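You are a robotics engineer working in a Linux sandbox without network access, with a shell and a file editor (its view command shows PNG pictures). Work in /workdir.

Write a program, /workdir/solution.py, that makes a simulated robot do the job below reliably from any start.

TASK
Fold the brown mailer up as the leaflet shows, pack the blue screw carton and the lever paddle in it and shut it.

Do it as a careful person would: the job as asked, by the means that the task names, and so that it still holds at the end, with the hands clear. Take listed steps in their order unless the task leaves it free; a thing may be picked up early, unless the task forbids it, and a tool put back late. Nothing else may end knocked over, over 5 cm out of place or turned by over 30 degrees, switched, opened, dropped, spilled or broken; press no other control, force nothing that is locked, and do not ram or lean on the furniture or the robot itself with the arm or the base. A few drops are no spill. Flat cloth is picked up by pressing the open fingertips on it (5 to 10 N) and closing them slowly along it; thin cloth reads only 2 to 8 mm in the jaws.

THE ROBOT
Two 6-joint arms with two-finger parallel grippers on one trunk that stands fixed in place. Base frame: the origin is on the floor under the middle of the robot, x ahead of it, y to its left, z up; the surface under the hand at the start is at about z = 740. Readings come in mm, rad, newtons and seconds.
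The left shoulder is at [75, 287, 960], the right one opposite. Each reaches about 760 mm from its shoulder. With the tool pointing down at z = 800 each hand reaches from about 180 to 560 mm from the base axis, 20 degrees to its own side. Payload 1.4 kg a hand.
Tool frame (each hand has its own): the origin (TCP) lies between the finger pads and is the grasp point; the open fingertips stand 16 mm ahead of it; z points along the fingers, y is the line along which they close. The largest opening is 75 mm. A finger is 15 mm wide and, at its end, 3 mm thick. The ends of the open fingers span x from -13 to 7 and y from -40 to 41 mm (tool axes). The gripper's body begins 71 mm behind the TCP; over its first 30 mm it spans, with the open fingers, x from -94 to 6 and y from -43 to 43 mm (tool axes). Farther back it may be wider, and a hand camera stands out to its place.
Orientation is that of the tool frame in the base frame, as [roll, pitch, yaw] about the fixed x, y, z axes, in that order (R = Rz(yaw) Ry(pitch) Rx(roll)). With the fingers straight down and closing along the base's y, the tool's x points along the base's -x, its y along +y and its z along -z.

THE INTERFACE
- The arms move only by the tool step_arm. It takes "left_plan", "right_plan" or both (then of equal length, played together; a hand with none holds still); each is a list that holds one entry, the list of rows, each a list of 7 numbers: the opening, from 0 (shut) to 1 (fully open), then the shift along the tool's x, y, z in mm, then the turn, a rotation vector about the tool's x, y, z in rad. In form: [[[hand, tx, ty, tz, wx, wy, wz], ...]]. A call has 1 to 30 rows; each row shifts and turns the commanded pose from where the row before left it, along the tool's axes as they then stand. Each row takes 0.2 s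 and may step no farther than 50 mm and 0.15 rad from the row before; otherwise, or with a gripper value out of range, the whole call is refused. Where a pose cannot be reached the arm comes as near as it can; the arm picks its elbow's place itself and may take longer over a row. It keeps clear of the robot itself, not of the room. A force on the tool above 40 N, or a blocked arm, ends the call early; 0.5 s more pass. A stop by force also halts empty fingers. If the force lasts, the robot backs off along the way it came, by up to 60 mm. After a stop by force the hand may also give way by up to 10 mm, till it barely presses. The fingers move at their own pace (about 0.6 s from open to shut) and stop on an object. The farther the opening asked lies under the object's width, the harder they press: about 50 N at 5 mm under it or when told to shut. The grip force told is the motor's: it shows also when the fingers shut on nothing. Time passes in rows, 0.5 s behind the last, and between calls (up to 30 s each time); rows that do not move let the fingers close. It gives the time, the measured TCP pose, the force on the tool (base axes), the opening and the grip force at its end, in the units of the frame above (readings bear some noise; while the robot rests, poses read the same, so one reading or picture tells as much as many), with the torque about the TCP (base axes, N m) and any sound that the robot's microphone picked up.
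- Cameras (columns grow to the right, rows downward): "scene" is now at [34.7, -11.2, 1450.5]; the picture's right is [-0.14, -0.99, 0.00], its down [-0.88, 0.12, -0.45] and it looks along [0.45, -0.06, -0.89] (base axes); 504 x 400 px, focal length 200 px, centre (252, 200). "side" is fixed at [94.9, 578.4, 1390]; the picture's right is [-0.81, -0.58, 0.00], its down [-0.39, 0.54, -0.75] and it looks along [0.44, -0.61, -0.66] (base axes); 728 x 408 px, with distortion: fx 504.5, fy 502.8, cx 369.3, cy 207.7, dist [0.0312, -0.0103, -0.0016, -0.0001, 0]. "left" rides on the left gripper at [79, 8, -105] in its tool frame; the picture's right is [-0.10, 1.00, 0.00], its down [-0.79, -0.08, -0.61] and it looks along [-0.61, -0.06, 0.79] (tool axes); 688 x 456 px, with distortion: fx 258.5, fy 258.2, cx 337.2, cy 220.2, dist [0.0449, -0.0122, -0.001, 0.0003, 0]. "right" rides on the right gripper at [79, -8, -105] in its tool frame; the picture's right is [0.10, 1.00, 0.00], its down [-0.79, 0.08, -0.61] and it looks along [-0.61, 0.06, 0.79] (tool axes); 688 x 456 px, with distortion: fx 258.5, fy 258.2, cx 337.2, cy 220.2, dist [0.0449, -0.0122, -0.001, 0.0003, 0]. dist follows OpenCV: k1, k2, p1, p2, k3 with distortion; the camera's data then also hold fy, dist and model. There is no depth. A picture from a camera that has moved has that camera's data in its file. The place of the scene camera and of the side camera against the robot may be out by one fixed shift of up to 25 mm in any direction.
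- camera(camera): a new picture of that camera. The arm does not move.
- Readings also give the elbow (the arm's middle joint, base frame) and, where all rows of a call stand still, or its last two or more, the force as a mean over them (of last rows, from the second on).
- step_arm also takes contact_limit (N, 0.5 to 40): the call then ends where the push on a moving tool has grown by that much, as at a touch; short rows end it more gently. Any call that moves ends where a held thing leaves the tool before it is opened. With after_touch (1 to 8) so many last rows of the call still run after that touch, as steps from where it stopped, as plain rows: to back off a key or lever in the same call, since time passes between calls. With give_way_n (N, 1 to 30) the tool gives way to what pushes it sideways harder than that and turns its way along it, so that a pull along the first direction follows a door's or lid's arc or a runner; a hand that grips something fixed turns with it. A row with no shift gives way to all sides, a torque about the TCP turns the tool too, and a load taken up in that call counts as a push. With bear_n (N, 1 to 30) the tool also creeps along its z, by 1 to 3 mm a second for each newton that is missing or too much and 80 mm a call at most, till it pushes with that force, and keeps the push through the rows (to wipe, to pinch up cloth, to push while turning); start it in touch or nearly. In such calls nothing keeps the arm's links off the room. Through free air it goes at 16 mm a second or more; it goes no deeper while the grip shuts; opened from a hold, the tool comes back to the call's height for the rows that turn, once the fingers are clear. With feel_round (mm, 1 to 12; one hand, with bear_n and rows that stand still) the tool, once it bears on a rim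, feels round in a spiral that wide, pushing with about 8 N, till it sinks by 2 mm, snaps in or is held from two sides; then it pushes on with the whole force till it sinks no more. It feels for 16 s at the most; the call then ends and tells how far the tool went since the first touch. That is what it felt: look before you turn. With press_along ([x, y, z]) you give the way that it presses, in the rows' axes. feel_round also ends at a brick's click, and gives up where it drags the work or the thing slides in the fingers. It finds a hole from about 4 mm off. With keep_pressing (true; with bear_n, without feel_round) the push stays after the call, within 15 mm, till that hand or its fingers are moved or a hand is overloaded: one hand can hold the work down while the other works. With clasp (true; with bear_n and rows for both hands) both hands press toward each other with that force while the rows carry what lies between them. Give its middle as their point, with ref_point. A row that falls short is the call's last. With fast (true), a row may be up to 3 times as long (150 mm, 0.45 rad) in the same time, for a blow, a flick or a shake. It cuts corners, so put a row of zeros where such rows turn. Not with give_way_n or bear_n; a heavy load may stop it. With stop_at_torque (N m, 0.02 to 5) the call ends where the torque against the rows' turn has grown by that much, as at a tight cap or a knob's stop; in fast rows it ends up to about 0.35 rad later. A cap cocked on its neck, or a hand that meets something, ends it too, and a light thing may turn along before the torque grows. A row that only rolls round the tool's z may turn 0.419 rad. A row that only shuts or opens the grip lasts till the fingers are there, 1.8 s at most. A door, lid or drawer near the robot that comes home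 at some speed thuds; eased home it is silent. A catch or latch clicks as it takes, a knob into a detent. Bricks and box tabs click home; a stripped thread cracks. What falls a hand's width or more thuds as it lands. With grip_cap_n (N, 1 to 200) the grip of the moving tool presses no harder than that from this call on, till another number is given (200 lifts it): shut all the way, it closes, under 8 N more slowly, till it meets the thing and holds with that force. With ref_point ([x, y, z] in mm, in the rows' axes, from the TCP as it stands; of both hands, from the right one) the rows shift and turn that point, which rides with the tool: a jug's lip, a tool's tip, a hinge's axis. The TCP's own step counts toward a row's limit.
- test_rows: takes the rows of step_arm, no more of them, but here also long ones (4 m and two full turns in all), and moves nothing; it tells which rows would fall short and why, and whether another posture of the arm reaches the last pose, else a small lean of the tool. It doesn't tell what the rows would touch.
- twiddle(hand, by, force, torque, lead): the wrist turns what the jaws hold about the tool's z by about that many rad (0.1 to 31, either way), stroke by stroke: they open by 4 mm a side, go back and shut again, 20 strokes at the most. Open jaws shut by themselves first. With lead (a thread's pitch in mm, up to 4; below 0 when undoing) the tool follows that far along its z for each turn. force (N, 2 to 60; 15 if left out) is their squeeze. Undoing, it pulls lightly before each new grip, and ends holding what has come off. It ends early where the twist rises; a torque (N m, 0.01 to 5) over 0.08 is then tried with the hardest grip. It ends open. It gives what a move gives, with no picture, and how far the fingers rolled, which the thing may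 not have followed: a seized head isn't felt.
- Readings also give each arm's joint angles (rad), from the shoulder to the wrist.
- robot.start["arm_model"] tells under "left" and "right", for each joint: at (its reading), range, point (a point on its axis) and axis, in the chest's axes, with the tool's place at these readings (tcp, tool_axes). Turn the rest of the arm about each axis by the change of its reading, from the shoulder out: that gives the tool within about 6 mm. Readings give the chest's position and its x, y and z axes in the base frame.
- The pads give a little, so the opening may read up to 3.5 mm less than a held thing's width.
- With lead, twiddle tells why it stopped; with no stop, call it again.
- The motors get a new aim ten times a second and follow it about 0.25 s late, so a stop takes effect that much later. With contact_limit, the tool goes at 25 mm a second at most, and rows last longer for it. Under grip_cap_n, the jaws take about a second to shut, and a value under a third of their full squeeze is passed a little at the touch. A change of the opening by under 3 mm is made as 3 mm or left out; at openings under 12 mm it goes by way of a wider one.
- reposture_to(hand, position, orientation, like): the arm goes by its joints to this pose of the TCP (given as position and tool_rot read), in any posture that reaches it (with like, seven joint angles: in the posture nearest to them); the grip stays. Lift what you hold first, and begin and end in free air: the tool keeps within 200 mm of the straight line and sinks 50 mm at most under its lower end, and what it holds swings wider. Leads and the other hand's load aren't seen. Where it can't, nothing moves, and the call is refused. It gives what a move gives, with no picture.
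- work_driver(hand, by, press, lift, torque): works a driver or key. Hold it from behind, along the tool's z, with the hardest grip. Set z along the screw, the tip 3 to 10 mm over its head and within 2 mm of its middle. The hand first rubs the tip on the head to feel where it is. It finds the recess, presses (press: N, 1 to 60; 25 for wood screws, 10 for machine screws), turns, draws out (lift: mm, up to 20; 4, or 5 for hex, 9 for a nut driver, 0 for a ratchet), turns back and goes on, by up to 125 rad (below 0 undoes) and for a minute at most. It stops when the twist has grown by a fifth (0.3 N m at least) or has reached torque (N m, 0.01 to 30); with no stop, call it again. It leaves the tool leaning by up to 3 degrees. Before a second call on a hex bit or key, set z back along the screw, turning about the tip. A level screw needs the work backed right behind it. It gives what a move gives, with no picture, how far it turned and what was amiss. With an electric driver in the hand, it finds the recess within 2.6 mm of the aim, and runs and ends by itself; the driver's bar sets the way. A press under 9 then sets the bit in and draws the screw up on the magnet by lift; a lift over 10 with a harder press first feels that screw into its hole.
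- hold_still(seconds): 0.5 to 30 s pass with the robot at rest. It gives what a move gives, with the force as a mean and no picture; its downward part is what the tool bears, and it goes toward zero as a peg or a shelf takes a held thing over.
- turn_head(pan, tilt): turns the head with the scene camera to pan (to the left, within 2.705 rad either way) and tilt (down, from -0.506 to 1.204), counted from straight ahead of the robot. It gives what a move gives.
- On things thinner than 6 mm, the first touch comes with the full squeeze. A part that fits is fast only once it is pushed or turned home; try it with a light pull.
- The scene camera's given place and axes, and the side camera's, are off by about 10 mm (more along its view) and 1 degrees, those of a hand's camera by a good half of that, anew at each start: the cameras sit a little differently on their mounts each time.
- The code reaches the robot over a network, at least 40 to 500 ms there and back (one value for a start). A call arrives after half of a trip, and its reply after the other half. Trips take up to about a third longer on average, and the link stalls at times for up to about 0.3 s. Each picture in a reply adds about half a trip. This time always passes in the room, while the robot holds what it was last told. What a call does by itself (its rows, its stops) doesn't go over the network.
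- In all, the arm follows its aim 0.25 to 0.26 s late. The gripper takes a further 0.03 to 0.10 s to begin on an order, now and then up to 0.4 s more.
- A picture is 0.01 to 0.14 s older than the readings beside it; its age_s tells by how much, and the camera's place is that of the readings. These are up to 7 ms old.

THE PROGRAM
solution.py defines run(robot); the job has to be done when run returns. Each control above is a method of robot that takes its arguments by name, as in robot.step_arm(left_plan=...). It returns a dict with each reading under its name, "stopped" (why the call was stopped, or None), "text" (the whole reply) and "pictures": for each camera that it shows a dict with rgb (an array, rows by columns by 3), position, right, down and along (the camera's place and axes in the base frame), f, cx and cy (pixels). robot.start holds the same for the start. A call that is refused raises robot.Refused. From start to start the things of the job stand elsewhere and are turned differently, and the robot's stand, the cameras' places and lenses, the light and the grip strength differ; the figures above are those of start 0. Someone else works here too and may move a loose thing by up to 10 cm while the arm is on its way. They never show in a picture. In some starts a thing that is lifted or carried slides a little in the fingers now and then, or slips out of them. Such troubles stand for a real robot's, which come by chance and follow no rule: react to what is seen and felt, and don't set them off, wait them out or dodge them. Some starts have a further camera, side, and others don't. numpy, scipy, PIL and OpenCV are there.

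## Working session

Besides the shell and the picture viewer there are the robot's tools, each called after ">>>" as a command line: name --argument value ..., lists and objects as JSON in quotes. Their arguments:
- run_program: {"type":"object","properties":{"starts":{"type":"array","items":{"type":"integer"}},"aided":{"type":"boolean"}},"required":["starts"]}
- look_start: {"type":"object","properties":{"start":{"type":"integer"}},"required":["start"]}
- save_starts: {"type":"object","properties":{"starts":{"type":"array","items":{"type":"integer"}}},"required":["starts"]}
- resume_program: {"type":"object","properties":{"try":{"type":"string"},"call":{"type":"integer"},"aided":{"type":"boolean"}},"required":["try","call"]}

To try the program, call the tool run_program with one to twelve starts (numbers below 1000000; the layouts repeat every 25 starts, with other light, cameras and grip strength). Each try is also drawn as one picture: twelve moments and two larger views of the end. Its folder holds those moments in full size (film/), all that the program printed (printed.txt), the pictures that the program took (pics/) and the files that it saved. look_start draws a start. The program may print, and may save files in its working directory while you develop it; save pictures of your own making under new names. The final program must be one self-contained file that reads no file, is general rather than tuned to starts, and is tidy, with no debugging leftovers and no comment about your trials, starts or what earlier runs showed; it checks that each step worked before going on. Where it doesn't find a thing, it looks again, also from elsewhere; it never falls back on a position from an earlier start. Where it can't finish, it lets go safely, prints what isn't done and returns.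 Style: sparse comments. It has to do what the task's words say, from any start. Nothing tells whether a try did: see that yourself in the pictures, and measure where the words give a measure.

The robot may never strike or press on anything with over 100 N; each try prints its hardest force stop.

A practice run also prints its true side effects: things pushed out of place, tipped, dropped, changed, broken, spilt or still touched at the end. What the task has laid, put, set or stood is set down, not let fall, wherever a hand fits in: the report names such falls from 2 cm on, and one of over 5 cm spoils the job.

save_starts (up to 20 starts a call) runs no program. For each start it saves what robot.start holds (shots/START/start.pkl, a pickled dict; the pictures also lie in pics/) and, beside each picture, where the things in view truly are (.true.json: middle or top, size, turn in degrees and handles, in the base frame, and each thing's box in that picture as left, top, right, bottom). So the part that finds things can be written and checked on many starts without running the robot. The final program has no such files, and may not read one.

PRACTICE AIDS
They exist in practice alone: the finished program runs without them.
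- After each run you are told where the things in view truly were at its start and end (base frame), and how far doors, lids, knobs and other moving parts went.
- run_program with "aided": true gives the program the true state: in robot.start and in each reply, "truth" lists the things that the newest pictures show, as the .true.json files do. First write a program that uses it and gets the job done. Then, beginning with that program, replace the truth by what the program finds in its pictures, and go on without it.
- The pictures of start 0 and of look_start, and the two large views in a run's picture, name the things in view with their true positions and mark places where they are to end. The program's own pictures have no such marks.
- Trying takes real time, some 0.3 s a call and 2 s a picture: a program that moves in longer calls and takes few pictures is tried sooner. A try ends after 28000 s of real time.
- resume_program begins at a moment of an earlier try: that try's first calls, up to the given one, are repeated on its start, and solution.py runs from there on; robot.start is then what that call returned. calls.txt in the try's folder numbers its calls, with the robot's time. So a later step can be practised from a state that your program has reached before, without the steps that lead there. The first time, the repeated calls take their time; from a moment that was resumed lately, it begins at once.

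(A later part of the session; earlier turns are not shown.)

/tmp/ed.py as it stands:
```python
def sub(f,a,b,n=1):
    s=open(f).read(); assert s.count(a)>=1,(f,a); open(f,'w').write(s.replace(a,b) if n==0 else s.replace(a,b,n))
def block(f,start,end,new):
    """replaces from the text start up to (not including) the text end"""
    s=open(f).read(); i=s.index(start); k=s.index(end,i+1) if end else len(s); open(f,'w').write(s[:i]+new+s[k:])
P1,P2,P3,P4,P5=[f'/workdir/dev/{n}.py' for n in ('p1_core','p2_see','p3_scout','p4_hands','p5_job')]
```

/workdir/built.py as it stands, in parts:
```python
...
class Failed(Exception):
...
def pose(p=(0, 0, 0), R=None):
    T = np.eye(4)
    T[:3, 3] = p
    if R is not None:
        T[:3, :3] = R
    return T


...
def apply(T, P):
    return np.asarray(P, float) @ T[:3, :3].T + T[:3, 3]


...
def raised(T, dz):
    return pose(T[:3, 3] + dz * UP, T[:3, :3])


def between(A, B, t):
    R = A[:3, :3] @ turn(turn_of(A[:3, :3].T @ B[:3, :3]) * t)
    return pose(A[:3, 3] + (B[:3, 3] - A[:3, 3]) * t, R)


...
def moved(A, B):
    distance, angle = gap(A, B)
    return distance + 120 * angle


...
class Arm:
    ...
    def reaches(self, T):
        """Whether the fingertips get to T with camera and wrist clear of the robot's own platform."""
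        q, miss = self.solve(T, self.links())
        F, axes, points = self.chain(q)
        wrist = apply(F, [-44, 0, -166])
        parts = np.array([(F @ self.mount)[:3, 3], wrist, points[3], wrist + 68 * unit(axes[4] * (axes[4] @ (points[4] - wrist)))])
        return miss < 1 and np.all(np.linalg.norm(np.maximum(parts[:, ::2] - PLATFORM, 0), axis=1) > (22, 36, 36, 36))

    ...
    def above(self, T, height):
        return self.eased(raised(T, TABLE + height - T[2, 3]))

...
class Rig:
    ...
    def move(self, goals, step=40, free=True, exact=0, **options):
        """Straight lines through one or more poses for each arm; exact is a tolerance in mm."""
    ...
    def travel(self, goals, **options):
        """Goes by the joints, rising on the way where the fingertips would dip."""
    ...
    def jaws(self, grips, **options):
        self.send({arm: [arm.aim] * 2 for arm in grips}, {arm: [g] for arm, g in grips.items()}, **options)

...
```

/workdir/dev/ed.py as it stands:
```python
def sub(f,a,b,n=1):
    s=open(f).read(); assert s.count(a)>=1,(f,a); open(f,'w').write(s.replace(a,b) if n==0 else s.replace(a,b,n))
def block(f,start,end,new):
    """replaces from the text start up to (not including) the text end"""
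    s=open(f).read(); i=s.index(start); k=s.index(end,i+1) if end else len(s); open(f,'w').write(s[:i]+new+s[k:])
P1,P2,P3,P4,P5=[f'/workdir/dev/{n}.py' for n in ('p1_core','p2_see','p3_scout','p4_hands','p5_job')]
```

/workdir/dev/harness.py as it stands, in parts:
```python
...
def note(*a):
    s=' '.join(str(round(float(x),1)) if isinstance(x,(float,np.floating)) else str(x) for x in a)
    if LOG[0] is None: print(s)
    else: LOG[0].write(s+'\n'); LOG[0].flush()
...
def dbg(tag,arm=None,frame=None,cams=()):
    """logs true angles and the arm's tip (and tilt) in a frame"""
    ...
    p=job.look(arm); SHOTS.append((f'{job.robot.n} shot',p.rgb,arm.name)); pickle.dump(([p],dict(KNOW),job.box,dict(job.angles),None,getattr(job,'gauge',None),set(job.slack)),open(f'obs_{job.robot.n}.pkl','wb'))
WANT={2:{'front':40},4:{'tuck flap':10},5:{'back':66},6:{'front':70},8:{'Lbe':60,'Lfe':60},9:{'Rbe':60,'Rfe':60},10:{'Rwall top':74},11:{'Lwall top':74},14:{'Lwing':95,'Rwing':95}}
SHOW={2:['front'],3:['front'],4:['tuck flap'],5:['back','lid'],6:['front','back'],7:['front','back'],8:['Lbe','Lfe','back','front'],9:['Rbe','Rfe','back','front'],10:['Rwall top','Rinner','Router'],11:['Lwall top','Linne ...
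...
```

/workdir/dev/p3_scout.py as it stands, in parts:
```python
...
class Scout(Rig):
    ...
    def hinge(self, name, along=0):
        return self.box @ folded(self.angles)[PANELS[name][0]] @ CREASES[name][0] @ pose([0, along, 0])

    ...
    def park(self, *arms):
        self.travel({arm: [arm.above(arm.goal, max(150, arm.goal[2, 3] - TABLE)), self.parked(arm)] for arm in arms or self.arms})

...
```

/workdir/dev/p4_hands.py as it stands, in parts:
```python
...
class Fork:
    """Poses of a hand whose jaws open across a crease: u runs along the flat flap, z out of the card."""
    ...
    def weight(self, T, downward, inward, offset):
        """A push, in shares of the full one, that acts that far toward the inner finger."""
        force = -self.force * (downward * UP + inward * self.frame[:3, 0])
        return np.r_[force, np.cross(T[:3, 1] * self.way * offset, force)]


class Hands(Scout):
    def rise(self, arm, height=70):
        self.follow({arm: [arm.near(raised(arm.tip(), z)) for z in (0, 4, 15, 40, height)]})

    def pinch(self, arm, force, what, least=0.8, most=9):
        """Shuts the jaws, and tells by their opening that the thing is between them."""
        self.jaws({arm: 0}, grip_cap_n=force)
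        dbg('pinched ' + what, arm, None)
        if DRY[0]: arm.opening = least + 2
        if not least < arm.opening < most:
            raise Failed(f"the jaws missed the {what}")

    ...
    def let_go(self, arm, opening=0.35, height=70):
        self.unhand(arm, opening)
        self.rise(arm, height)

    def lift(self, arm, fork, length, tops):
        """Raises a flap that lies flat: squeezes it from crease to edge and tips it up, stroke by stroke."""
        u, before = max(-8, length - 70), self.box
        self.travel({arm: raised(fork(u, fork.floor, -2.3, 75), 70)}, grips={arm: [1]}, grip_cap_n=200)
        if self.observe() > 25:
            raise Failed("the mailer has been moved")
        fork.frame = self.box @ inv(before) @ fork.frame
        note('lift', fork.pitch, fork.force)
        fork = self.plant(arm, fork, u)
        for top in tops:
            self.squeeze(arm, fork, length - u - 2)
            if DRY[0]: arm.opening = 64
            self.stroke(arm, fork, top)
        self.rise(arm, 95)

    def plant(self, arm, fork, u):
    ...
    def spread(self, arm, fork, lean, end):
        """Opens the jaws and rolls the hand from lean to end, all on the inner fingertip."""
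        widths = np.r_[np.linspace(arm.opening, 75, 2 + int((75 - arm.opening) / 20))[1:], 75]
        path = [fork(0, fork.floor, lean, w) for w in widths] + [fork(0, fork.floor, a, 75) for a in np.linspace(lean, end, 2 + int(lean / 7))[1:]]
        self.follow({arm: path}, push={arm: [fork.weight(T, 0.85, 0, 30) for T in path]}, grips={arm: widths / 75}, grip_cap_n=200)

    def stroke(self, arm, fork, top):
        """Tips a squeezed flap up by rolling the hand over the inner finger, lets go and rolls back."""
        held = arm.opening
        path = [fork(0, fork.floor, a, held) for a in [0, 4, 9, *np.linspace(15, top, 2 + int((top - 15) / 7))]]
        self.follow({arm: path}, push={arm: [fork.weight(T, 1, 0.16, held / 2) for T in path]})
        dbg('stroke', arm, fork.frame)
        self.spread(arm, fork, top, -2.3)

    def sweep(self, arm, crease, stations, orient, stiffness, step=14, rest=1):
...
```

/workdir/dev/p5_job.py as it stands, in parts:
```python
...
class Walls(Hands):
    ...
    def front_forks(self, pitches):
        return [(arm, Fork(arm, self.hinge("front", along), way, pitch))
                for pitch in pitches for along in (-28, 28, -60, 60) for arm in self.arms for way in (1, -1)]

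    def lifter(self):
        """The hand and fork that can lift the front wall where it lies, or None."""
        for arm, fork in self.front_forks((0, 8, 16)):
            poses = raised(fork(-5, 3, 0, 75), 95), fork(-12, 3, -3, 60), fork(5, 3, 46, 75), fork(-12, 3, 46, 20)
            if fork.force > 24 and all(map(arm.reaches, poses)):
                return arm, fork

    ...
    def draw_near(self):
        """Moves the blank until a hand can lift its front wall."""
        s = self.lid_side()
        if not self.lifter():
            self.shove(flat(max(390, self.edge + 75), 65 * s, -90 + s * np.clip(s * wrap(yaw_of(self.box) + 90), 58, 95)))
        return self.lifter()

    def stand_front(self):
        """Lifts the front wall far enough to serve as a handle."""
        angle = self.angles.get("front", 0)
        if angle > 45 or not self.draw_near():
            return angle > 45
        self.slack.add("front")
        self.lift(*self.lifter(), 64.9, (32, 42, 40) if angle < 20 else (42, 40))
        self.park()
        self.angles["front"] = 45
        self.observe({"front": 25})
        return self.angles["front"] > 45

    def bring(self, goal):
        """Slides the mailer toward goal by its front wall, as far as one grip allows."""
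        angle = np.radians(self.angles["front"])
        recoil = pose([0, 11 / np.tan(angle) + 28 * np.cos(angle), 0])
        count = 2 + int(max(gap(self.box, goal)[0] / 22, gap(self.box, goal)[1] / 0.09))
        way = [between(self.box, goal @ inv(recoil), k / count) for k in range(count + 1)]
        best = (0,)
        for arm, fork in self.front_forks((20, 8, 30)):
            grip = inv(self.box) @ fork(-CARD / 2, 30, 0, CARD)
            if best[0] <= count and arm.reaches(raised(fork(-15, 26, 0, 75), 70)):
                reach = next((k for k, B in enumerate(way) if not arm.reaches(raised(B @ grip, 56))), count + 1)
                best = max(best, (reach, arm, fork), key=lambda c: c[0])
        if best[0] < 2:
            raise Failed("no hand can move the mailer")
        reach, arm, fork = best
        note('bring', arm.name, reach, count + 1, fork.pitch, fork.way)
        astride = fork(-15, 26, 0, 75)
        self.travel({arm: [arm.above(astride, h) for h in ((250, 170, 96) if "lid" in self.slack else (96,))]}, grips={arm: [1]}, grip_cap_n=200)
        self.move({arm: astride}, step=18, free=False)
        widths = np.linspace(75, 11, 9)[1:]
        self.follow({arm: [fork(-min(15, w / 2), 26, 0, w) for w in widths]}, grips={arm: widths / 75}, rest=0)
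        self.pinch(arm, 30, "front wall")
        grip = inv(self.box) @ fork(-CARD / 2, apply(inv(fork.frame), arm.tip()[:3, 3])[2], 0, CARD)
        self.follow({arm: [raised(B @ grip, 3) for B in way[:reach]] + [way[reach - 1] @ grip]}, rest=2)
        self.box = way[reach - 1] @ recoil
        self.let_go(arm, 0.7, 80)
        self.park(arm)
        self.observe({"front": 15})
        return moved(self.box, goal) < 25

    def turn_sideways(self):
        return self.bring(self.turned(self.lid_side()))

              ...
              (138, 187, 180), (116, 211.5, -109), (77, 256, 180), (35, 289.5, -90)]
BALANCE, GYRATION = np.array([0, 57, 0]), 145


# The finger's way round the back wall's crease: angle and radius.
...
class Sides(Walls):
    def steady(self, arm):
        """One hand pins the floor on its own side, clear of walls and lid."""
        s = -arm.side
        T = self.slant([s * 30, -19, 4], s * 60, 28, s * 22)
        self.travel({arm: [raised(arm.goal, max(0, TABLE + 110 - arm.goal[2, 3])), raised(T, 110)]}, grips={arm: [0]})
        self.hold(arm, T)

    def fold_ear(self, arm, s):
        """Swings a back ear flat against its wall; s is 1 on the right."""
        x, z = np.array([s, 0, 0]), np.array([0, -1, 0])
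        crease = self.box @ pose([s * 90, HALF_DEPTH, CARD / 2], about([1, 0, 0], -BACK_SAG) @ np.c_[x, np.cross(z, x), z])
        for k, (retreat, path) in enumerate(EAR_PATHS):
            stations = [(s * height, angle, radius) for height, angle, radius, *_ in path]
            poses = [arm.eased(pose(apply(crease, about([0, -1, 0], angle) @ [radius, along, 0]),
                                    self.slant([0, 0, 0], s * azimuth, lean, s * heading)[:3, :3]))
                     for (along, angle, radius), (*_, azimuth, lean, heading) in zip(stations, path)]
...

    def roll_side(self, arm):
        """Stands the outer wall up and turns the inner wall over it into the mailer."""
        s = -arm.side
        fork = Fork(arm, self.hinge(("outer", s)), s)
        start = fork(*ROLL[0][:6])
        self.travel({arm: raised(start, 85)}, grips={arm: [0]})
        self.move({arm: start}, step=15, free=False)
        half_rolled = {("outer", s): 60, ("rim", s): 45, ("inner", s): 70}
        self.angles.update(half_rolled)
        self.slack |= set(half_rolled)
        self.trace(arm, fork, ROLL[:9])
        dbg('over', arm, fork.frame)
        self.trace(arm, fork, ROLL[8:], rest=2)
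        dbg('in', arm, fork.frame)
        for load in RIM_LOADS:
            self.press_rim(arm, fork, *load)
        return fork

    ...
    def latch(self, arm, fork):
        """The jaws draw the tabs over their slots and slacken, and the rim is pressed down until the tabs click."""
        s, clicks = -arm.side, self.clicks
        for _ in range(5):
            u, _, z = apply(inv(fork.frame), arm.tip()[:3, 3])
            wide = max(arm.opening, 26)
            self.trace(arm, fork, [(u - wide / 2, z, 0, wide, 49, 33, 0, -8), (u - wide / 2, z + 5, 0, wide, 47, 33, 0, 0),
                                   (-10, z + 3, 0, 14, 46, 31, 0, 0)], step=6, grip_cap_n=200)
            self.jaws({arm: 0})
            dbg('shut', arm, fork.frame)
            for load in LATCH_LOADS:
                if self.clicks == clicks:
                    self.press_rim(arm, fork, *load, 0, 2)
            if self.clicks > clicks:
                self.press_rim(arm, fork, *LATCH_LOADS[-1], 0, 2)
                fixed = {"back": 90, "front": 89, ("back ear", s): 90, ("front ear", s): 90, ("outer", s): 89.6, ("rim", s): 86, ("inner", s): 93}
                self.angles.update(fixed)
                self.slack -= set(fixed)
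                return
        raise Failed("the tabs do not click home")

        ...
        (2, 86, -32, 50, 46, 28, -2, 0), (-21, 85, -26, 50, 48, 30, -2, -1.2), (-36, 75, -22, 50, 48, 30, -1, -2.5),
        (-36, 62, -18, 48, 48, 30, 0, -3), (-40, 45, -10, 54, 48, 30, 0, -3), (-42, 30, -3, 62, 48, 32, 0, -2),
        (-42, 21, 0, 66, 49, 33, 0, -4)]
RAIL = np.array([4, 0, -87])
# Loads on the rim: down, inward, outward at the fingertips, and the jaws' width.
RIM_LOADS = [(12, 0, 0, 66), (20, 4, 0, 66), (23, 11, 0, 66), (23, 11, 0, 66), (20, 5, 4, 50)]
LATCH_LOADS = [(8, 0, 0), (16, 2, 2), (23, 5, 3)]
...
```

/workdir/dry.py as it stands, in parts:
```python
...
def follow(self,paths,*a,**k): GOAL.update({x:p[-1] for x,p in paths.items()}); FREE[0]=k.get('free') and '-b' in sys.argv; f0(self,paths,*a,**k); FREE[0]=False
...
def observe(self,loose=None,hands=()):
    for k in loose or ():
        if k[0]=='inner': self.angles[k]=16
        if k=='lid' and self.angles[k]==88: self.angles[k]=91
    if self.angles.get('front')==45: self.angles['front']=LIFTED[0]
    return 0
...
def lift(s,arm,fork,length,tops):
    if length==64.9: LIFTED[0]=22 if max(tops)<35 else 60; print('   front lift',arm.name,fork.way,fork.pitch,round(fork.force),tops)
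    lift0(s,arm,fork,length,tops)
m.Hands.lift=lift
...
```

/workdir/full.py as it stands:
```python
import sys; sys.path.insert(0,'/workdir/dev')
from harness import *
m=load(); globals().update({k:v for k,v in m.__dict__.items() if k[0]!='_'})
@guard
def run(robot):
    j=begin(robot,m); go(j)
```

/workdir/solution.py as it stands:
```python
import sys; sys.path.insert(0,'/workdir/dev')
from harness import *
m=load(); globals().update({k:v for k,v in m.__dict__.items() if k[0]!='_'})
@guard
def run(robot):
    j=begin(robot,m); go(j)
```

```bash
cd /workdir; cp -r dev dev_094; cd dev; python - <<'E'
from ed import *
sub(P4,'''        """Raises a flap that lies flat: squeezes it from crease to edge and tips it up, stroke by stroke."""''','''        """Squeezes a flat flap from crease to edge and tips it up, stroke by stroke; tells whether the last one held it."""''')
sub(P4,'''            self.stroke(arm, fork, top)
        self.rise(arm, 95)
''','''            held = self.stroke(arm, fork, top)
        self.rise(arm, 95)
        return held
''')
sub(P4,'''        held = arm.opening
        path = [fork(0, fork.floor, a, held) for a in [0, 4, 9, *np.linspace(15, top, 2 + int((top - 15) / 7))]]
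        self.follow({arm: path}, push={arm: [fork.weight(T, 1, 0.16, held / 2) for T in path]})
        dbg('stroke', arm, fork.frame)
        self.spread(arm, fork, top, -2.3)
''','''        width = arm.opening
        path = [fork(0, fork.floor, a, width) for a in [0, 4, 9, *np.linspace(15, top, 2 + int((top - 15) / 7))]]
        self.follow({arm: path}, push={arm: [fork.weight(T, 1, 0.16, width / 2) for T in path]}, grips={arm: [(width - 14) / 75]})
        dbg('stroke', arm, fork.frame)
        held = arm.opening > width - 11
        self.spread(arm, fork, top, -2.3)
        return held
''')
block(P5,'''    def stand_front(self):''','''    def turn_sideways''','''    def stand_front(self):
        """Lifts the front wall far enough to serve as a handle."""
        angle = self.angles.get("front", 0)
        if angle < HANDLE and self.draw_near():
            self.slack.add("front")
            self.lift(*self.lifter(), 64.9, (32, 42, 40) if angle < 15 else (42, 40))
            self.park()
            self.angles["front"] = 38
            self.observe({"front": 25})
        return self.angles.get("front", 0) >= HANDLE

    def take_front(self, arm, fork):
        """Closes the jaws round the leaning front wall and follows it up as they stand it upright."""
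        rest = np.radians(min(self.angles["front"], 90))
        depth = min(65 * np.sin(rest) - 12, 36)

        def astride(width):
            angle = max(rest, np.arctan2(depth, width - CARD))
            z, play = 65 * np.sin(angle) - depth, width - CARD - depth / np.tan(angle)
            return fork(z / np.tan(angle) - CARD / 2 - min(0.6 * play, 20), z, 0, width)

        widths = np.r_[75:20:-8, 20:2:-4]
        self.travel({arm: [arm.above(astride(75), h) for h in ((250, 170, 96) if "lid" in self.slack else (96,))]},
                    grips={arm: [1]}, grip_cap_n=200)
        self.move({arm: astride(75)}, step=18, free=False)
        dbg('astride', arm, fork.frame)
        self.follow({arm: [astride(w) for w in widths[1:]]}, grips={arm: widths[1:] / 75}, grip_cap_n=40, rest=0)
        self.pinch(arm, 40, "front wall")
        self.angles["front"] = max(self.angles["front"], 44)

    def bring(self, goal):
        """Slides the mailer toward goal by its front wall, as far as one grip allows."""
        if not self.stand_front():
            return False
        angle = np.radians(max(self.angles["front"], 44))
        recoil = pose([0, 11 / np.tan(angle) + 28 * np.cos(angle), 0])
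        count = 2 + int(max(gap(self.box, goal)[0] / 22, gap(self.box, goal)[1] / 0.09))
        way = [between(self.box, goal @ inv(recoil), k / count) for k in range(count + 1)]
        best = (0,)
        for arm, fork in self.front_forks((20, 8, 30)):
            grip = inv(self.box) @ fork(-CARD / 2, 33, 0, CARD)
            if best[0] <= count and all(arm.reaches(fork(-8, z, 0, 75)) for z in (12, 96)):
                reach = next((k for k, B in enumerate(way) if not arm.reaches(raised(B @ grip, 56))), count + 1)
                best = max(best, (reach, arm, fork), key=lambda c: c[0])
        if best[0] < 2:
            raise Failed("no hand can move the mailer")
        reach, arm, fork = best
        note('bring', arm.name, reach, count + 1, fork.pitch, fork.way)
        self.take_front(arm, fork)
        grip = inv(self.box) @ fork(-CARD / 2, apply(inv(fork.frame), arm.tip()[:3, 3])[2], 0, CARD)
        self.follow({arm: [raised(B @ grip, 3) for B in way[:reach]] + [way[reach - 1] @ grip]}, rest=2)
        dbg('brought', arm, None)
        self.box = way[reach - 1] @ recoil
        self.let_go(arm, 0.7, 80)
        self.park(arm)
        self.observe({"front": 15})
        return moved(self.box, goal) < 25

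''')
sub(P5,'''BALANCE, GYRATION = np.array([0, 57, 0]), 145
''','''BALANCE, GYRATION = np.array([0, 57, 0]), 145
HANDLE = 26  # degrees from which the jaws get round the front wall
''')
block(P5,'''        s = -arm.side
        for _ in range(3):
            if self.angles.get(("inner", s), 0) > 11:''','''    def roll_side''','''        s = -arm.side
        inner, enough = ("inner", s), 11
        for tops in ((28, 30), (30,), (30,), ()):
            if self.angles.get(inner, 0) > enough:
                return
            if not tops:
                raise Failed("the side flap stays flat")
            held = self.lift(arm, Fork(arm, self.hinge(inner, -30 * s), s, 14), 65.3, tops)
            self.slack.add(inner)
            self.angles[inner], enough = 12, 5 if held else 11
            self.observe({inner: 12})

''')
sub(P5,'''        (-36, 62, -18, 48, 48, 30, 0, -3), (-40, 45, -10, 54, 48, 30, 0, -3), (-42, 30, -3, 62, 48, 32, 0, -2),
        (-42, 21, 0, 66, 49, 33, 0, -4)]''','''        (-36, 62, -18, 50, 48, 30, 0, -3), (-39, 45, -10, 50, 48, 30, 0, -3), (-40, 30, -3, 50, 48, 32, 0, -2),
        (-40, 21, 0, 50, 49, 33, 0, -4)]''')
sub(P5,'RIM_LOADS = [(12, 0, 0, 66), (20, 4, 0, 66),','RIM_LOADS = [(12, 0, 0, 50), (16, 0, 0, 66), (20, 4, 0, 66),')
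sub(P5,'''            self.jaws({arm: 0})
            dbg('shut', arm, fork.frame)
''','''            self.pinch(arm, 200, "side wall", 4, 20)
''')
sub('harness.py',"WANT={2:{'front':40}","WANT={2:{'front':24}")
E
cd ..; sed -i "s/if self.angles.get('front')==45: self.angles\['front'\]=LIFTED\[0\]/if self.angles.get('front')==38: self.angles['front']=LIFTED[0]/; s/LIFTED\[0\]=22 if max(tops)<35 else 60/LIFTED[0]=32/; s/^    lift0(s,arm,fork,length,tops)/    return lift0(s,arm,fork,length,tops)/" dry.py; sed -n '70,100p' dry.py; time python dry.py -q 2>&1 | grep -v "shove\|front lift" | cut -c1-150
```

```text
    b=T['brown mailer']; j.box=m.flat(*b['centre'][:2],b['yaw'])
    p=m.Picture(S['pictures']['scene']); p.place=m.flat(*b['centre'][:2],b['yaw'])@m.inv(m.fit_mailer([p],j.box,{}, {},20,[0],(40,25,15,8,4)).box)@p.place; j.edge,j.sides=m.table_edges(p)
    for item,n in ((m.CARTON,'blue screw carton'),(m.PADDLE,'lever paddle')): PLACE[item.name]=m.flat(*T[n]['centre'][:2],T[n]['yaw'])
    print('layout',k,'edge',j.edge,b['centre'][:2],m.wrap(b['yaw']+90))
    what='survey'; m.STATIONS=[] if '-s' in sys.argv else m.STATIONS
    try:
        j.park()
        for arm in j.arms:
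            for dx,dy,*st in m.STATIONS: j.travel({arm:j.viewpoint(arm,m.apply(j.box,[0,50,0])+[dx,arm.side*dy,0],*st)})
            j.park(arm)
        for what,step,*a in j.steps()[2:10 if '-s' in sys.argv else 99]:
            for n in range(4):
                if step(*a): break
            else: print('  !! never done',what)
    except Exception as e:
        print('  !! Failed',what,repr(e),' '.join(f'{f.name}:{f.lineno}' for f in traceback.extract_tb(e.__traceback__)[1:]))
    if VERB: print('  robot s',ROWS[0]*.2)
layout 0 edge 242.0 [409.0, -14.0] 30.0
layout 1 edge 239.0 [423.0, -30.0] 19.0
  !! Failed turn the mailer sideways Failed('the right hand cannot reach [314.  -2. 836.]') turn_sideways:139 bring:128 take_front:102 above:222 eased
layout 2 edge 239.0 [396.0, -123.0] -14.0
layout 3 edge 293.0 [449.0, -89.0] 11.0
layout 4 edge 242.0 [449.0, -25.0] -43.0
layout 5 edge 194.0 [333.0, 52.0] 26.0
  !! clearance arms/platform [188.5 -11.3] 
  !! clearance arms/platform [130.9  -7.3] park:36
layout 6 edge 296.0 [440.0, 163.0] -129.0
layout 7 edge 245.0 [423.0, -167.0] 65.0
layout 8 edge 242.0 [426.0, -13.0] 11.0
layout 9 edge 188.0 [405.0, -69.0] -92.0
layout 10 edge 293.0 [544.0, -71.0] -134.0
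layout 11 edge 293.0 [441.0, 53.0] 36.0
layout 12 edge 293.0 [435.0, 82.0] -13.0
layout 13 edge 197.0 [447.0, -45.0] -55.0
  !! clearance arms/platform [520.   -0.5] clear_away:515 pick:467
  !! clearance arms/platform [521.3  -0.5] clear_away:515 pick:468 pinch:36
layout 14 edge 239.0 [422.0, 19.0] -19.0
layout 15 edge 194.0 [395.0, 48.0] 34.0
layout 16 edge 239.0 [402.0, -59.0] 26.0
layout 17 edge 194.0 [357.0, -41.0] 39.0
  !! clearance arms/platform [333.1  -0.8] turn_sideways:139 bring:128 take_front:104
  !! clearance arms/platform [343.8  -2.9] turn_sideways:139 bring:128 take_front:106
  !! clearance arms/platform [520.8  -1.7] pack:527 pick:466
  !! clearance arms/platform [523.2  -2.8] pack:527 pick:467
  !! clearance arms/platform [525.3  -2.8] pack:527 pick:468 pinch:36
layout 18 edge 293.0 [464.0, 69.0] 12.0
layout 19 edge 191.0 [338.0, -75.0] 23.0
  !! clearance arms/platform [192.   -1.6] 
  !! clearance arms/platform [218.7  -4.2] stand_front:85 lift:71 plant:82
  !! clearance arms/platform [240.4  -1.2] stand_front:85 lift:71 plant:83
  !! clearance arms/platform [258.1  -7.3] stand_front:85 lift:75 stroke:112 spread:103
layout 20 edge 194.0 [371.0, 19.0] -31.0
  !! clearance arms/platform [509.   -0.7] clear_away:515 pick:467
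  !! clearance arms/platform [509.   -0.7] clear_away:515 pick:468 pinch:36
  !! clearance arms/platform [514.2  -1.1] clear_away:515 pick:466
layout 21 edge 335.0 [474.0, -111.0] -8.0
layout 22 edge 287.0 [512.0, -150.0] -119.0
layout 23 edge 293.0 [434.0, 96.0] -40.0
layout 24 edge 242.0 [446.0, -204.0] 54.0
real	5m25.922s
user	5m25.246s
sys	0m0.498s
```

```bash
cd /workdir/dev; python - <<'E'
from ed import *
block(P5,'''    def take_front(self, arm, fork):''','''        dbg('astride', arm, fork.frame)
        self.follow({arm: [astride(w)''','''    def astride_front(self, fork, width):
        """Where jaws of this width have the leaning front wall between them."""
        rest = np.radians(min(self.angles["front"], 90))
        depth = min(65 * np.sin(rest) - 12, 36)
        angle = max(rest, np.arctan2(depth, width - CARD))
        z, play = 65 * np.sin(angle) - depth, width - CARD - depth / np.tan(angle)
        return fork(z / np.tan(angle) - CARD / 2 - min(0.6 * play, 20), z, 0, width)

    def take_front(self, arm, fork):
        """Closes the jaws round the front wall and follows it up as they stand it upright."""
        widths, start = np.r_[67:20:-8, 20:2:-4], self.astride_front(fork, 75)
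        over_lid = [arm.above(start, h) for h in (250, 170) if "lid" in self.slack]
        self.travel({arm: over_lid + [raised(start, 75)]}, grips={arm: [1]}, grip_cap_n=200)
        self.move({arm: start}, step=18, free=False)
''')
sub(P5,'''[astride(w) for w in widths[1:]]}, grips={arm: widths[1:] / 75}''','''[self.astride_front(fork, w) for w in widths]}, grips={arm: widths / 75}''')
sub(P5,'all(arm.reaches(fork(-8, z, 0, 75)) for z in (12, 96))','all(arm.reaches(raised(self.astride_front(fork, 75), h)) for h in (0, 75))')
E
cd ..; python dry.py -q -s 1 5 17 7 2>&1 | grep -v "shove\|front lift" | cut -c1-150; cp full.py solution.py
```

```text
layout 1 edge 239.0 [423.0, -30.0] 19.0
layout 5 edge 194.0 [333.0, 52.0] 26.0
layout 17 edge 194.0 [357.0, -41.0] 39.0
layout 7 edge 245.0 [423.0, -167.0] 65.0
```

>>> run_program --starts '[7,10,11,8,3,12]' --aided true

```text
start 7: the program ran to its end; ended at 970 s after 472 calls; force stops 0; side effects: none; picture: runs/095_start7/film.png
truly, at the start (base frame, mm): brown mailer middle [423.0, -167.0, 741.0], turned -25.0 degrees; blue screw carton middle [339.0, 257.0, 750.0], turned 139.0 degrees; brown mailer inside top [425.0, -163.0, 743.0], turned -25.0 degrees; lever paddle middle [400.0, -535.0, 748.0], turned 35.0 degrees; brown mailer left front ear middle [282.0, -198.0, 741.0], turned to -0.0 degrees (shut 90.0, open 0.0); brown mailer front wall middle [386.0, -247.0, 741.0], turned to 0.0 degrees (shut 90.0, open 0.0); brown mailer left outer wall middle [309.0, -114.0, 741.0], turned to -0.0 degrees (shut 90.0, open 0.0); brown mailer left wall top middle [276.0, -99.0, 741.0], turned to -0.0 degrees (shut 90.0, open 0.0); brown mailer left inner wall middle [244.0, -84.0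, 741.0], turned to -0.0 degrees (shut 90.0, open 0.0); brown mailer right front ear middle [491.0, -295.0, 741.0], turned to -0.0 degrees (shut 90.0, open 0.0); brown mailer left back ear middle [355.0, -39.0, 741.0], turned to 0.0 degrees (shut 90.0, open 0.0); brown mailer back wall middle [461.0, -86.0, 741.0], turned to -0.0 degrees (shut 90.0, open 0.0); brown mailer right outer wall middle [538.0, -220.0, 741.0], turned to -0.0 degrees (shut 90.0, open 0.0); brown mailer right wall top middle [570.0, -235.0, 741.0], turned to 0.0 degrees (shut 90.0, open 0.0); brown mailer right back ear middle [564.0, -135.0, 741.0], turned to 0.0 degrees (shut 90.0, open 0.0); brown mailer right inner wall middle [602.0, -249.0, 741.0], turned to 0.0 degrees (shut 90.0, open 0.0)
truly, at the end (base frame, mm): brown mailer middle [538.0, 36.0, 741.0], turned -77.0 degrees; blue screw carton middle [534.0, 81.0, 753.0], turned -165.0 degrees; brown mailer inside top [542.0, 37.0, 743.0], turned -77.0 degrees; lever paddle middle [542.0, -3.0, 751.0], turned 10.0 degrees; brown mailer left wall top middle [518.0, 124.0, 807.0], turned to 86.1 degrees (shut 90.0, open 0.0); brown mailer left lid wing middle [533.0, 114.0, 849.0], turned to 103.1 degrees (shut 90.0, open 0.0); brown mailer left front ear middle [487.0, 117.0, 773.0], turned to 89.5 degrees (shut 90.0, open 0.0); brown mailer left outer wall middle [517.0, 127.0, 774.0], turned to 89.6 degrees (shut 90.0, open 0.0)
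truly, parts that move: brown mailer left front ear turns from 90 (shut) to 0 (open) degrees: -0 at the start, -70.8 to 155.1 on the way, 89.5 at the end; brown mailer front wall turns from 90 (shut) to 0 (open) degrees: 0 at the start, 0 to 158.9 on the way, 89.7 at the end; brown mailer left outer wall turns from 90 (shut) to 0 (open) degrees: -0 at the start, -0.4 to 90.5 on the way, 89.6 at the end; brown mailer left wall top turns from 90 (shut) to 0 (open) degrees: -0 at the start, -0.4 to 86.4 on the way, 86.1 at the end; brown mailer left inner wall turns from 90 (shut) to 0 (open) degrees: -0 at the start, -0.3 to 123.4 on the way, 93.2 at the end; brown mailer right front ear turns from 90 (shut) to 0 (open) degrees: -0 at the start, -63.7 to 154.2 on the way, 89.5 at the end; brown mailer left back ear turns from 90 (shut) to 0 (open) degrees: 0 at the start, -39.6 to 172 on the way, 89.5 at the end; brown mailer back wall turns from 90 (shut) to 0 (open) degrees: -0 at the start, -0 to 150.1 on the way, 90.8 at the end

start 10: the program ran to its end; ended at 438 s after 224 calls; force stops 0; side effects: none; picture: runs/095_start10/film.png
truly, at the start (base frame, mm): brown mailer middle [544.0, -71.0, 741.0], turned 136.0 degrees; blue screw carton middle [516.0, 201.0, 750.0], turned 173.0 degrees; brown mailer inside top [541.0, -74.0, 743.0], turned 136.0 degrees; lever paddle middle [454.0, -538.0, 748.0], turned -157.0 degrees; brown mailer tuck flap middle [363.0, -258.0, 741.0], turned to -0.0 degrees (shut 90.0, open 0.0); brown mailer left lid wing middle [497.0, -272.0, 741.0], turned to 0.0 degrees (shut 90.0, open 0.0)
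truly, at the end (base frame, mm): brown mailer middle [404.0, -45.0, 742.0], turned 161.0 degrees; blue screw carton middle [397.0, 397.0, 750.0], turned -179.0 degrees; brown mailer inside top [403.0, -48.0, 743.0], turned 161.0 degrees; lever paddle middle [454.0, -538.0, 748.0], turned -157.0 degrees; brown mailer tuck flap middle [321.0, -291.0, 742.0], turned to 0.0 degrees (shut 90.0, open 0.0); brown mailer lid middle [348.0, -212.0, 742.0], turned to 0.0 degrees (shut 90.0, open 0.0); brown mailer left lid wing middle [449.0, -246.0, 742.0], turned to 0.0 degrees (shut 90.0, open 0.0); brown mailer right lid wing middle [247.0, -178.0, 742.0], turned to 0.0 degrees (shut 90.0, open 0.0); brown mailer back wall middle [376.0, -129.0, 742.0], turned to 0.0 degrees (shut 90.0, open 0.0); brown mailer left back ear middle [485.0, -164.0, 742.0], turned to 0.1 degrees (shut 90.0, open 0.0); brown mailer right back ear middle [267.0, -91.0, 742.0], turned to 0.1 degrees (shut 90.0, open 0.0); brown mailer right front ear middle [323.0, 75.0, 742.0], turned to 0.0 degrees (shut 90.0, open 0.0)
truly, parts that move: brown mailer tuck flap turns from 90 (shut) to 0 (open) degrees: -0 at the start, -0 to -0 on the way, 0 at the end; brown mailer left lid wing turns from 90 (shut) to 0 (open) degrees: 0 at the start, 0 to 0 on the way, 0 at the end; brown mailer lid turns from 90 (shut) to 0 (open) degrees: -0 at the start, -0 to -0 on the way, 0 at the end; brown mailer right lid wing turns from 90 (shut) to 0 (open) degrees: 0 at the start, 0 to 0 on the way, 0 at the end; brown mailer left back ear turns from 90 (shut) to 0 (open) degrees: 0 at the start, 0 to 0.1 on the way, 0.1 at the end; brown mailer back wall turns from 90 (shut) to 0 (open) degrees: -0 at the start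, -0 to -0 on the way, 0 at the end; brown mailer right wall top turns from 90 (shut) to 0 (open) degrees: 0 at the start, -0.1 to 0 on the way, -0.1 at the end; brown mailer right inner wall turns from 90 (shut) to 0 (open) degrees: 0 at the start, 0 to 0 on the way, -0 at the end

start 11: the program ran to its end; ended at 936 s after 497 calls; force stops 0; side effects: none; picture: runs/095_start11/film.png
truly, at the start (base frame, mm): brown mailer middle [441.0, 53.0, 741.0], turned -54.0 degrees; blue screw carton middle [494.0, 451.0, 750.0], turned -24.0 degrees; brown mailer inside top [445.0, 55.0, 743.0], turned -54.0 degrees; lever paddle middle [436.0, -191.0, 748.0], turned -34.0 degrees; brown mailer left inner wall middle [325.0, 211.0, 741.0], turned to -0.0 degrees (shut 90.0, open 0.0); brown mailer right front ear middle [439.0, -92.0, 741.0], turned to -0.0 degrees (shut 90.0, open 0.0)
truly, at the end (base frame, mm): brown mailer middle [509.0, -12.0, 741.0], turned -91.0 degrees; blue screw carton middle [500.0, 33.0, 753.0], turned -3.0 degrees; brown mailer inside top [513.0, -12.0, 743.0], turned -91.0 degrees; lever paddle middle [505.0, -52.0, 751.0], turned -2.0 degrees
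truly, parts that move: brown mailer left inner wall turns from 90 (shut) to 0 (open) degrees: -0 at the start, -0 to 108.4 on the way, 89.5 at the end; brown mailer right front ear turns from 90 (shut) to 0 (open) degrees: -0 at the start, -59.9 to 154.4 on the way, 89.5 at the end; brown mailer left wall top turns from 90 (shut) to 0 (open) degrees: -0 at the start, -0.2 to 99 on the way, 89.9 at the end; brown mailer left back ear turns from 90 (shut) to 0 (open) degrees: 0 at the start, -45.5 to 172 on the way, 89.5 at the end; brown mailer left outer wall turns from 90 (shut) to 0 (open) degrees: -0 at the start, -0.9 to 90.5 on the way, 89.6 at the end; brown mailer left lid wing turns from 90 (shut) to 0 (open) degrees: 0 at the start, -0.7 to 172 on the way, 101.2 at the end; brown mailer left front ear turns from 90 (shut) to 0 (open) degrees: -0 at the start, -67.1 to 154.4 on the way, 89.5 at the end; brown mailer back wall turns from 90 (shut) to 0 (open) degrees: -0 at the start, -0 to 151.7 on the way, 91.1 at the end

start 8: the program ran to its end; ended at 1082 s after 525 calls; force stops 0; side effects: none; picture: runs/095_start8/film.png
truly, at the start (base frame, mm): brown mailer middle [426.0, -13.0, 741.0], turned -79.0 degrees; blue screw carton middle [332.0, 430.0, 750.0], turned -137.0 degrees; brown mailer inside top [430.0, -12.0, 743.0], turned -79.0 degrees; lever paddle middle [528.0, -310.0, 748.0], turned -148.0 degrees; brown mailer left inner wall middle [388.0, 180.0, 741.0], turned to 0.0 degrees (shut 90.0, open 0.0); brown mailer right front ear middle [361.0, -143.0, 741.0], turned to -0.0 degrees (shut 90.0, open 0.0); brown mailer left wall top middle [395.0, 146.0, 741.0], turned to 0.0 degrees (shut 90.0, open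 0.0); brown mailer left outer wall middle [402.0, 111.0, 741.0], turned to -0.0 degrees (shut 90.0, open 0.0); brown mailer front wall middle [339.0, -30.0, 741.0], turned to 0.0 degrees (shut 90.0, open 0.0); brown mailer left front ear middle [318.0, 83.0, 741.0], turned to -0.0 degrees (shut 90.0, open 0.0); brown mailer right outer wall middle [450.0, -137.0, 741.0], turned to -0.0 degrees (shut 90.0, open 0.0); brown mailer right wall top middle [456.0, -172.0, 741.0], turned to 0.0 degrees (shut 90.0, open 0.0); brown mailer left back ear middle [490.0, 116.0, 741.0], turned to 0.0 degrees (shut 90.0, open 0.0); brown mailer right inner wall middle [463.0, -207.0, 741.0], turned to 0.0 degrees (shut 90.0, open 0.0); brown mailer right back ear middle [534.0, -109.0, 741.0], turned to 0.0 degrees (shut 90.0, open 0.0); brown mailer back wall middle [513.0, 4.0, 741.0], turned to -0.0 degrees (shut 90.0, open 0.0)
truly, at the end (base frame, mm): brown mailer middle [477.0, 8.0, 741.0], turned -82.0 degrees; blue screw carton middle [467.0, 39.0, 753.0], turned -172.0 degrees; brown mailer inside top [481.0, 9.0, 743.0], turned -82.0 degrees; lever paddle middle [482.0, -32.0, 751.0], turned -172.0 degrees; brown mailer left wall top middle [464.0, 98.0, 807.0], turned to 88.0 degrees (shut 90.0, open 0.0); brown mailer left front ear middle [433.0, 93.0, 773.0], turned to 89.5 degrees (shut 90.0, open 0.0); brown mailer right front ear middle [458.0, -85.0, 773.0], turned to 89.5 degrees (shut 90.0, open 0.0); brown mailer left outer wall middle [464.0, 101.0, 774.0], turned to 89.6 degrees (shut 90.0, open 0.0); brown mailer right wall top middle [489.0, -81.0, 807.0], turned to 87.0 degrees (shut 90.0, open 0.0)
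truly, parts that move: brown mailer left inner wall turns from 90 (shut) to 0 (open) degrees: 0 at the start, 0 to 114.6 on the way, 91.4 at the end; brown mailer right front ear turns from 90 (shut) to 0 (open) degrees: -0 at the start, -62.8 to 150.3 on the way, 89.5 at the end; brown mailer left wall top turns from 90 (shut) to 0 (open) degrees: 0 at the start, -0.4 to 94.4 on the way, 88 at the end; brown mailer left outer wall turns from 90 (shut) to 0 (open) degrees: -0 at the start, -0.6 to 90.4 on the way, 89.6 at the end; brown mailer front wall turns from 90 (shut) to 0 (open) degrees: 0 at the start, 0 to 158.2 on the way, 89.3 at the end; brown mailer left front ear turns from 90 (shut) to 0 (open) degrees: -0 at the start, -68.9 to 152.9 on the way, 89.5 at the end; brown mailer right outer wall turns from 90 (shut) to 0 (open) degrees: -0 at the start, -0.1 to 90.4 on the way, 89.6 at the end; brown mailer right wall top turns from 90 (shut) to 0 (open) degrees: 0 at the start, 0 to 90.3 on the way, 87 at the end

start 3: the program ran to its end; ended at 867 s after 474 calls; force stops 0; side effects: none; picture: runs/095_start3/film.png
truly, at the start (base frame, mm): brown mailer middle [449.0, -89.0, 741.0], turned -79.0 degrees; blue screw carton middle [570.0, 259.0, 750.0], turned 81.0 degrees; brown mailer inside top [453.0, -88.0, 743.0], turned -79.0 degrees; lever paddle middle [362.0, -327.0, 748.0], turned 29.0 degrees; brown mailer right front ear middle [384.0, -218.0, 741.0], turned to -0.0 degrees (shut 90.0, open 0.0); brown mailer front wall middle [361.0, -105.0, 741.0], turned to 0.0 degrees (shut 90.0, open 0.0); brown mailer right outer wall middle [472.0, -213.0, 741.0], turned to -0.0 degrees (shut 90.0, open 0.0);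 brown mailer right wall top middle [478.0, -248.0, 741.0], turned to 0.0 degrees (shut 90.0, open 0.0); brown mailer right inner wall middle [485.0, -283.0, 741.0], turned to 0.0 degrees (shut 90.0, open 0.0); brown mailer left front ear middle [341.0, 8.0, 741.0], turned to -0.0 degrees (shut 90.0, open 0.0); brown mailer right back ear middle [556.0, -186.0, 741.0], turned to 0.0 degrees (shut 90.0, open 0.0); brown mailer back wall middle [536.0, -73.0, 741.0], turned to -0.0 degrees (shut 90.0, open 0.0); brown mailer left outer wall middle [425.0, 35.0, 741.0], turned to -0.0 degrees (shut 90.0, open 0.0); brown mailer left wall top middle [419.0, 70.0, 741.0], turned to 0.0 degrees (shut 90.0, open 0.0); brown mailer right lid wing middle [642.0, -161.0, 741.0], turned to 0.0 degrees (shut 90.0, open 0.0); brown mailer left back ear middle [514.0, 40.0, 741.0], turned to 0.0 degrees (shut 90.0, open 0.0)
truly, at the end (base frame, mm): brown mailer middle [280.0, -95.0, 741.0], turned -73.0 degrees; blue screw carton middle [420.0, 9.0, 750.0], turned -1.0 degrees; brown mailer inside top [284.0, -94.0, 743.0], turned -73.0 degrees; lever paddle middle [394.0, -464.0, 748.0], turned -1.0 degrees; brown mailer right lid wing middle [384.0, -174.0, 858.0], turned to 0.1 degrees (shut 90.0, open 0.0); brown mailer right wall top middle [307.0, -182.0, 807.0], turned to 88.1 degrees (shut 90.0, open 0.0); brown mailer right front ear middle [277.0, -191.0, 773.0], turned to 89.5 degrees (shut 90.0, open 0.0); brown mailer right outer wall middle [308.0, -185.0, 774.0], turned to 89.6 degrees (shut 90.0, open 0.0); brown mailer right inner wall middle [306.0, -178.0, 775.0], turned to 91.3 degrees (shut 90.0, open 0.0); brown mailer right back ear middle [337.0, -172.0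, 772.0], turned to 89.5 degrees (shut 90.0, open 0.0); brown mailer tuck flap middle [369.0, -68.0, 937.0], turned to 27.9 degrees (shut 90.0, open 0.0); brown mailer front wall middle [226.0, -112.0, 774.0], turned to 89.4 degrees (shut 90.0, open 0.0); brown mailer lid middle [353.0, -73.0, 858.0], turned to -22.0 degrees (shut 90.0, open 0.0); brown mailer back wall middle [334.0, -79.0, 774.0], turned to 90.6 degrees (shut 90.0, open 0.0); brown mailer left lid wing middle [322.0, 28.0, 858.0], turned to -1.5 degrees (shut 90.0, open 0.0)
truly, parts that move: brown mailer right front ear turns from 90 (shut) to 0 (open) degrees: -0 at the start, -61.6 to 156.3 on the way, 89.5 at the end; brown mailer front wall turns from 90 (shut) to 0 (open) degrees: 0 at the start, 0 to 158.1 on the way, 89.4 at the end; brown mailer right outer wall turns from 90 (shut) to 0 (open) degrees: -0 at the start, -0.1 to 90.4 on the way, 89.6 at the end; brown mailer right wall top turns from 90 (shut) to 0 (open) degrees: 0 at the start, 0 to 89.3 on the way, 88.1 at the end; brown mailer right inner wall turns from 90 (shut) to 0 (open) degrees: 0 at the start, 0 to 115.7 on the way, 91.3 at the end; brown mailer left front ear turns from 90 (shut) to 0 (open) degrees: -0 at the start, -68.2 to 152.4 on the way, 89.5 at the end; brown mailer right back ear turns from 90 (shut) to 0 (open) degrees: 0 at the start, -28.7 to 171.3 on the way, 89.5 at the end; brown mailer back wall turns from 90 (shut) to 0 (open) degrees: -0 at the start, -0 to 147.4 on the way, 90.6 at the end

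start 12: the program ran to its end; ended at 1002 s after 493 calls; force stops 1, the hardest at 40 N; side effects: none; picture: runs/095_start12/film.png
truly, at the start (base frame, mm): brown mailer middle [435.0, 82.0, 741.0], turned -103.0 degrees; blue screw carton middle [395.0, 345.0, 750.0], turned -47.0 degrees; brown mailer inside top [439.0, 81.0, 743.0], turned -103.0 degrees; lever paddle middle [666.0, -160.0, 748.0], turned -92.0 degrees; brown mailer left front ear middle [376.0, 214.0, 741.0], turned to -0.0 degrees (shut 90.0, open 0.0); brown mailer front wall middle [348.0, 102.0, 741.0], turned to 0.0 degrees (shut 90.0, open 0.0); brown mailer left outer wall middle [464.0, 204.0, 741.0], turned to -0.0 degrees (shut 90.0, open 0.0); brown mailer left wall top middle [472.0, 239.0, 741.0], turned to 0.0 degrees (shut 90.0, open 0.0); brown mailer left inner wall middle [480.0, 274.0, 741.0], turned to 0.0 degrees (shut 90.0, open 0.0); brown mailer left back ear middle [547.0, 173.0, 741.0], turned to 0.0 degrees (shut 90.0, open 0.0); brown mailer right front ear middle [323.0, -10.0, 741.0], turned to -0.0 degrees (shut 90.0, open 0.0); brown mailer back wall middle [522.0, 61.0, 741.0], turned to -0.0 degrees (shut 90.0, open 0.0); brown mailer right outer wall middle [406.0, -41.0, 741.0], turned to -0.0 degrees (shut 90.0, open 0.0); brown mailer right wall top middle [397.0, -76.0, 741.0], turned to 0.0 degrees (shut 90.0, open 0.0); brown mailer left lid wing middle [631.0, 144.0, 741.0], turned to 0.0 degrees (shut 90.0, open 0.0); brown mailer right back ear middle [494.0, -50.0, 741.0], turned to 0.0 degrees (shut 90.0, open 0.0)
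truly, at the end (base frame, mm): brown mailer middle [531.0, 83.0, 741.0], turned -92.0 degrees; blue screw carton middle [527.0, 120.0, 753.0], turned 1.0 degrees; brown mailer inside top [535.0, 83.0, 743.0], turned -92.0 degrees; lever paddle middle [523.0, 39.0, 751.0], turned -179.0 degrees; brown mailer left front ear middle [503.0, 174.0, 773.0], turned to 89.5 degrees (shut 90.0, open 0.0); brown mailer left wall top middle [534.0, 173.0, 806.0], turned to 90.9 degrees (shut 90.0, open 0.0); brown mailer left lid wing middle [542.0, 159.0, 843.0], turned to 102.9 degrees (shut 90.0, open 0.0); brown mailer left outer wall middle [534.0, 176.0, 774.0], turned to 89.6 degrees (shut 90.0, open 0.0); brown mailer left inner wall middle [534.0, 169.0, 774.0], turned to 88.5 degrees (shut 90.0, open 0.0); brown mailer tuck flap middle [505.0, 84.0, 898.0], turned to 69.0 degrees (shut 90.0, open 0.0); brown mailer left back ear middle [565.0, 172.0, 772.0], turned to 89.5 degrees (shut 90.0, open 0.0)
truly, parts that move: brown mailer left front ear turns from 90 (shut) to 0 (open) degrees: -0 at the start, -62.6 to 155.7 on the way, 89.5 at the end; brown mailer front wall turns from 90 (shut) to 0 (open) degrees: 0 at the start, 0 to 158.2 on the way, 89.6 at the end; brown mailer left outer wall turns from 90 (shut) to 0 (open) degrees: -0 at the start, -0.1 to 90.5 on the way, 89.6 at the end; brown mailer left wall top turns from 90 (shut) to 0 (open) degrees: 0 at the start, 0 to 99.1 on the way, 90.9 at the end; brown mailer left inner wall turns from 90 (shut) to 0 (open) degrees: 0 at the start, 0 to 107.8 on the way, 88.5 at the end; brown mailer left back ear turns from 90 (shut) to 0 (open) degrees: 0 at the start, -29 to 170.8 on the way, 89.5 at the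 end; brown mailer right front ear turns from 90 (shut) to 0 (open) degrees: -0 at the start, -68.6 to 156 on the way, 89.5 at the end; brown mailer back wall turns from 90 (shut) to 0 (open) degrees: -0 at the start, -0 to 147.4 on the way, 91 at the end
```

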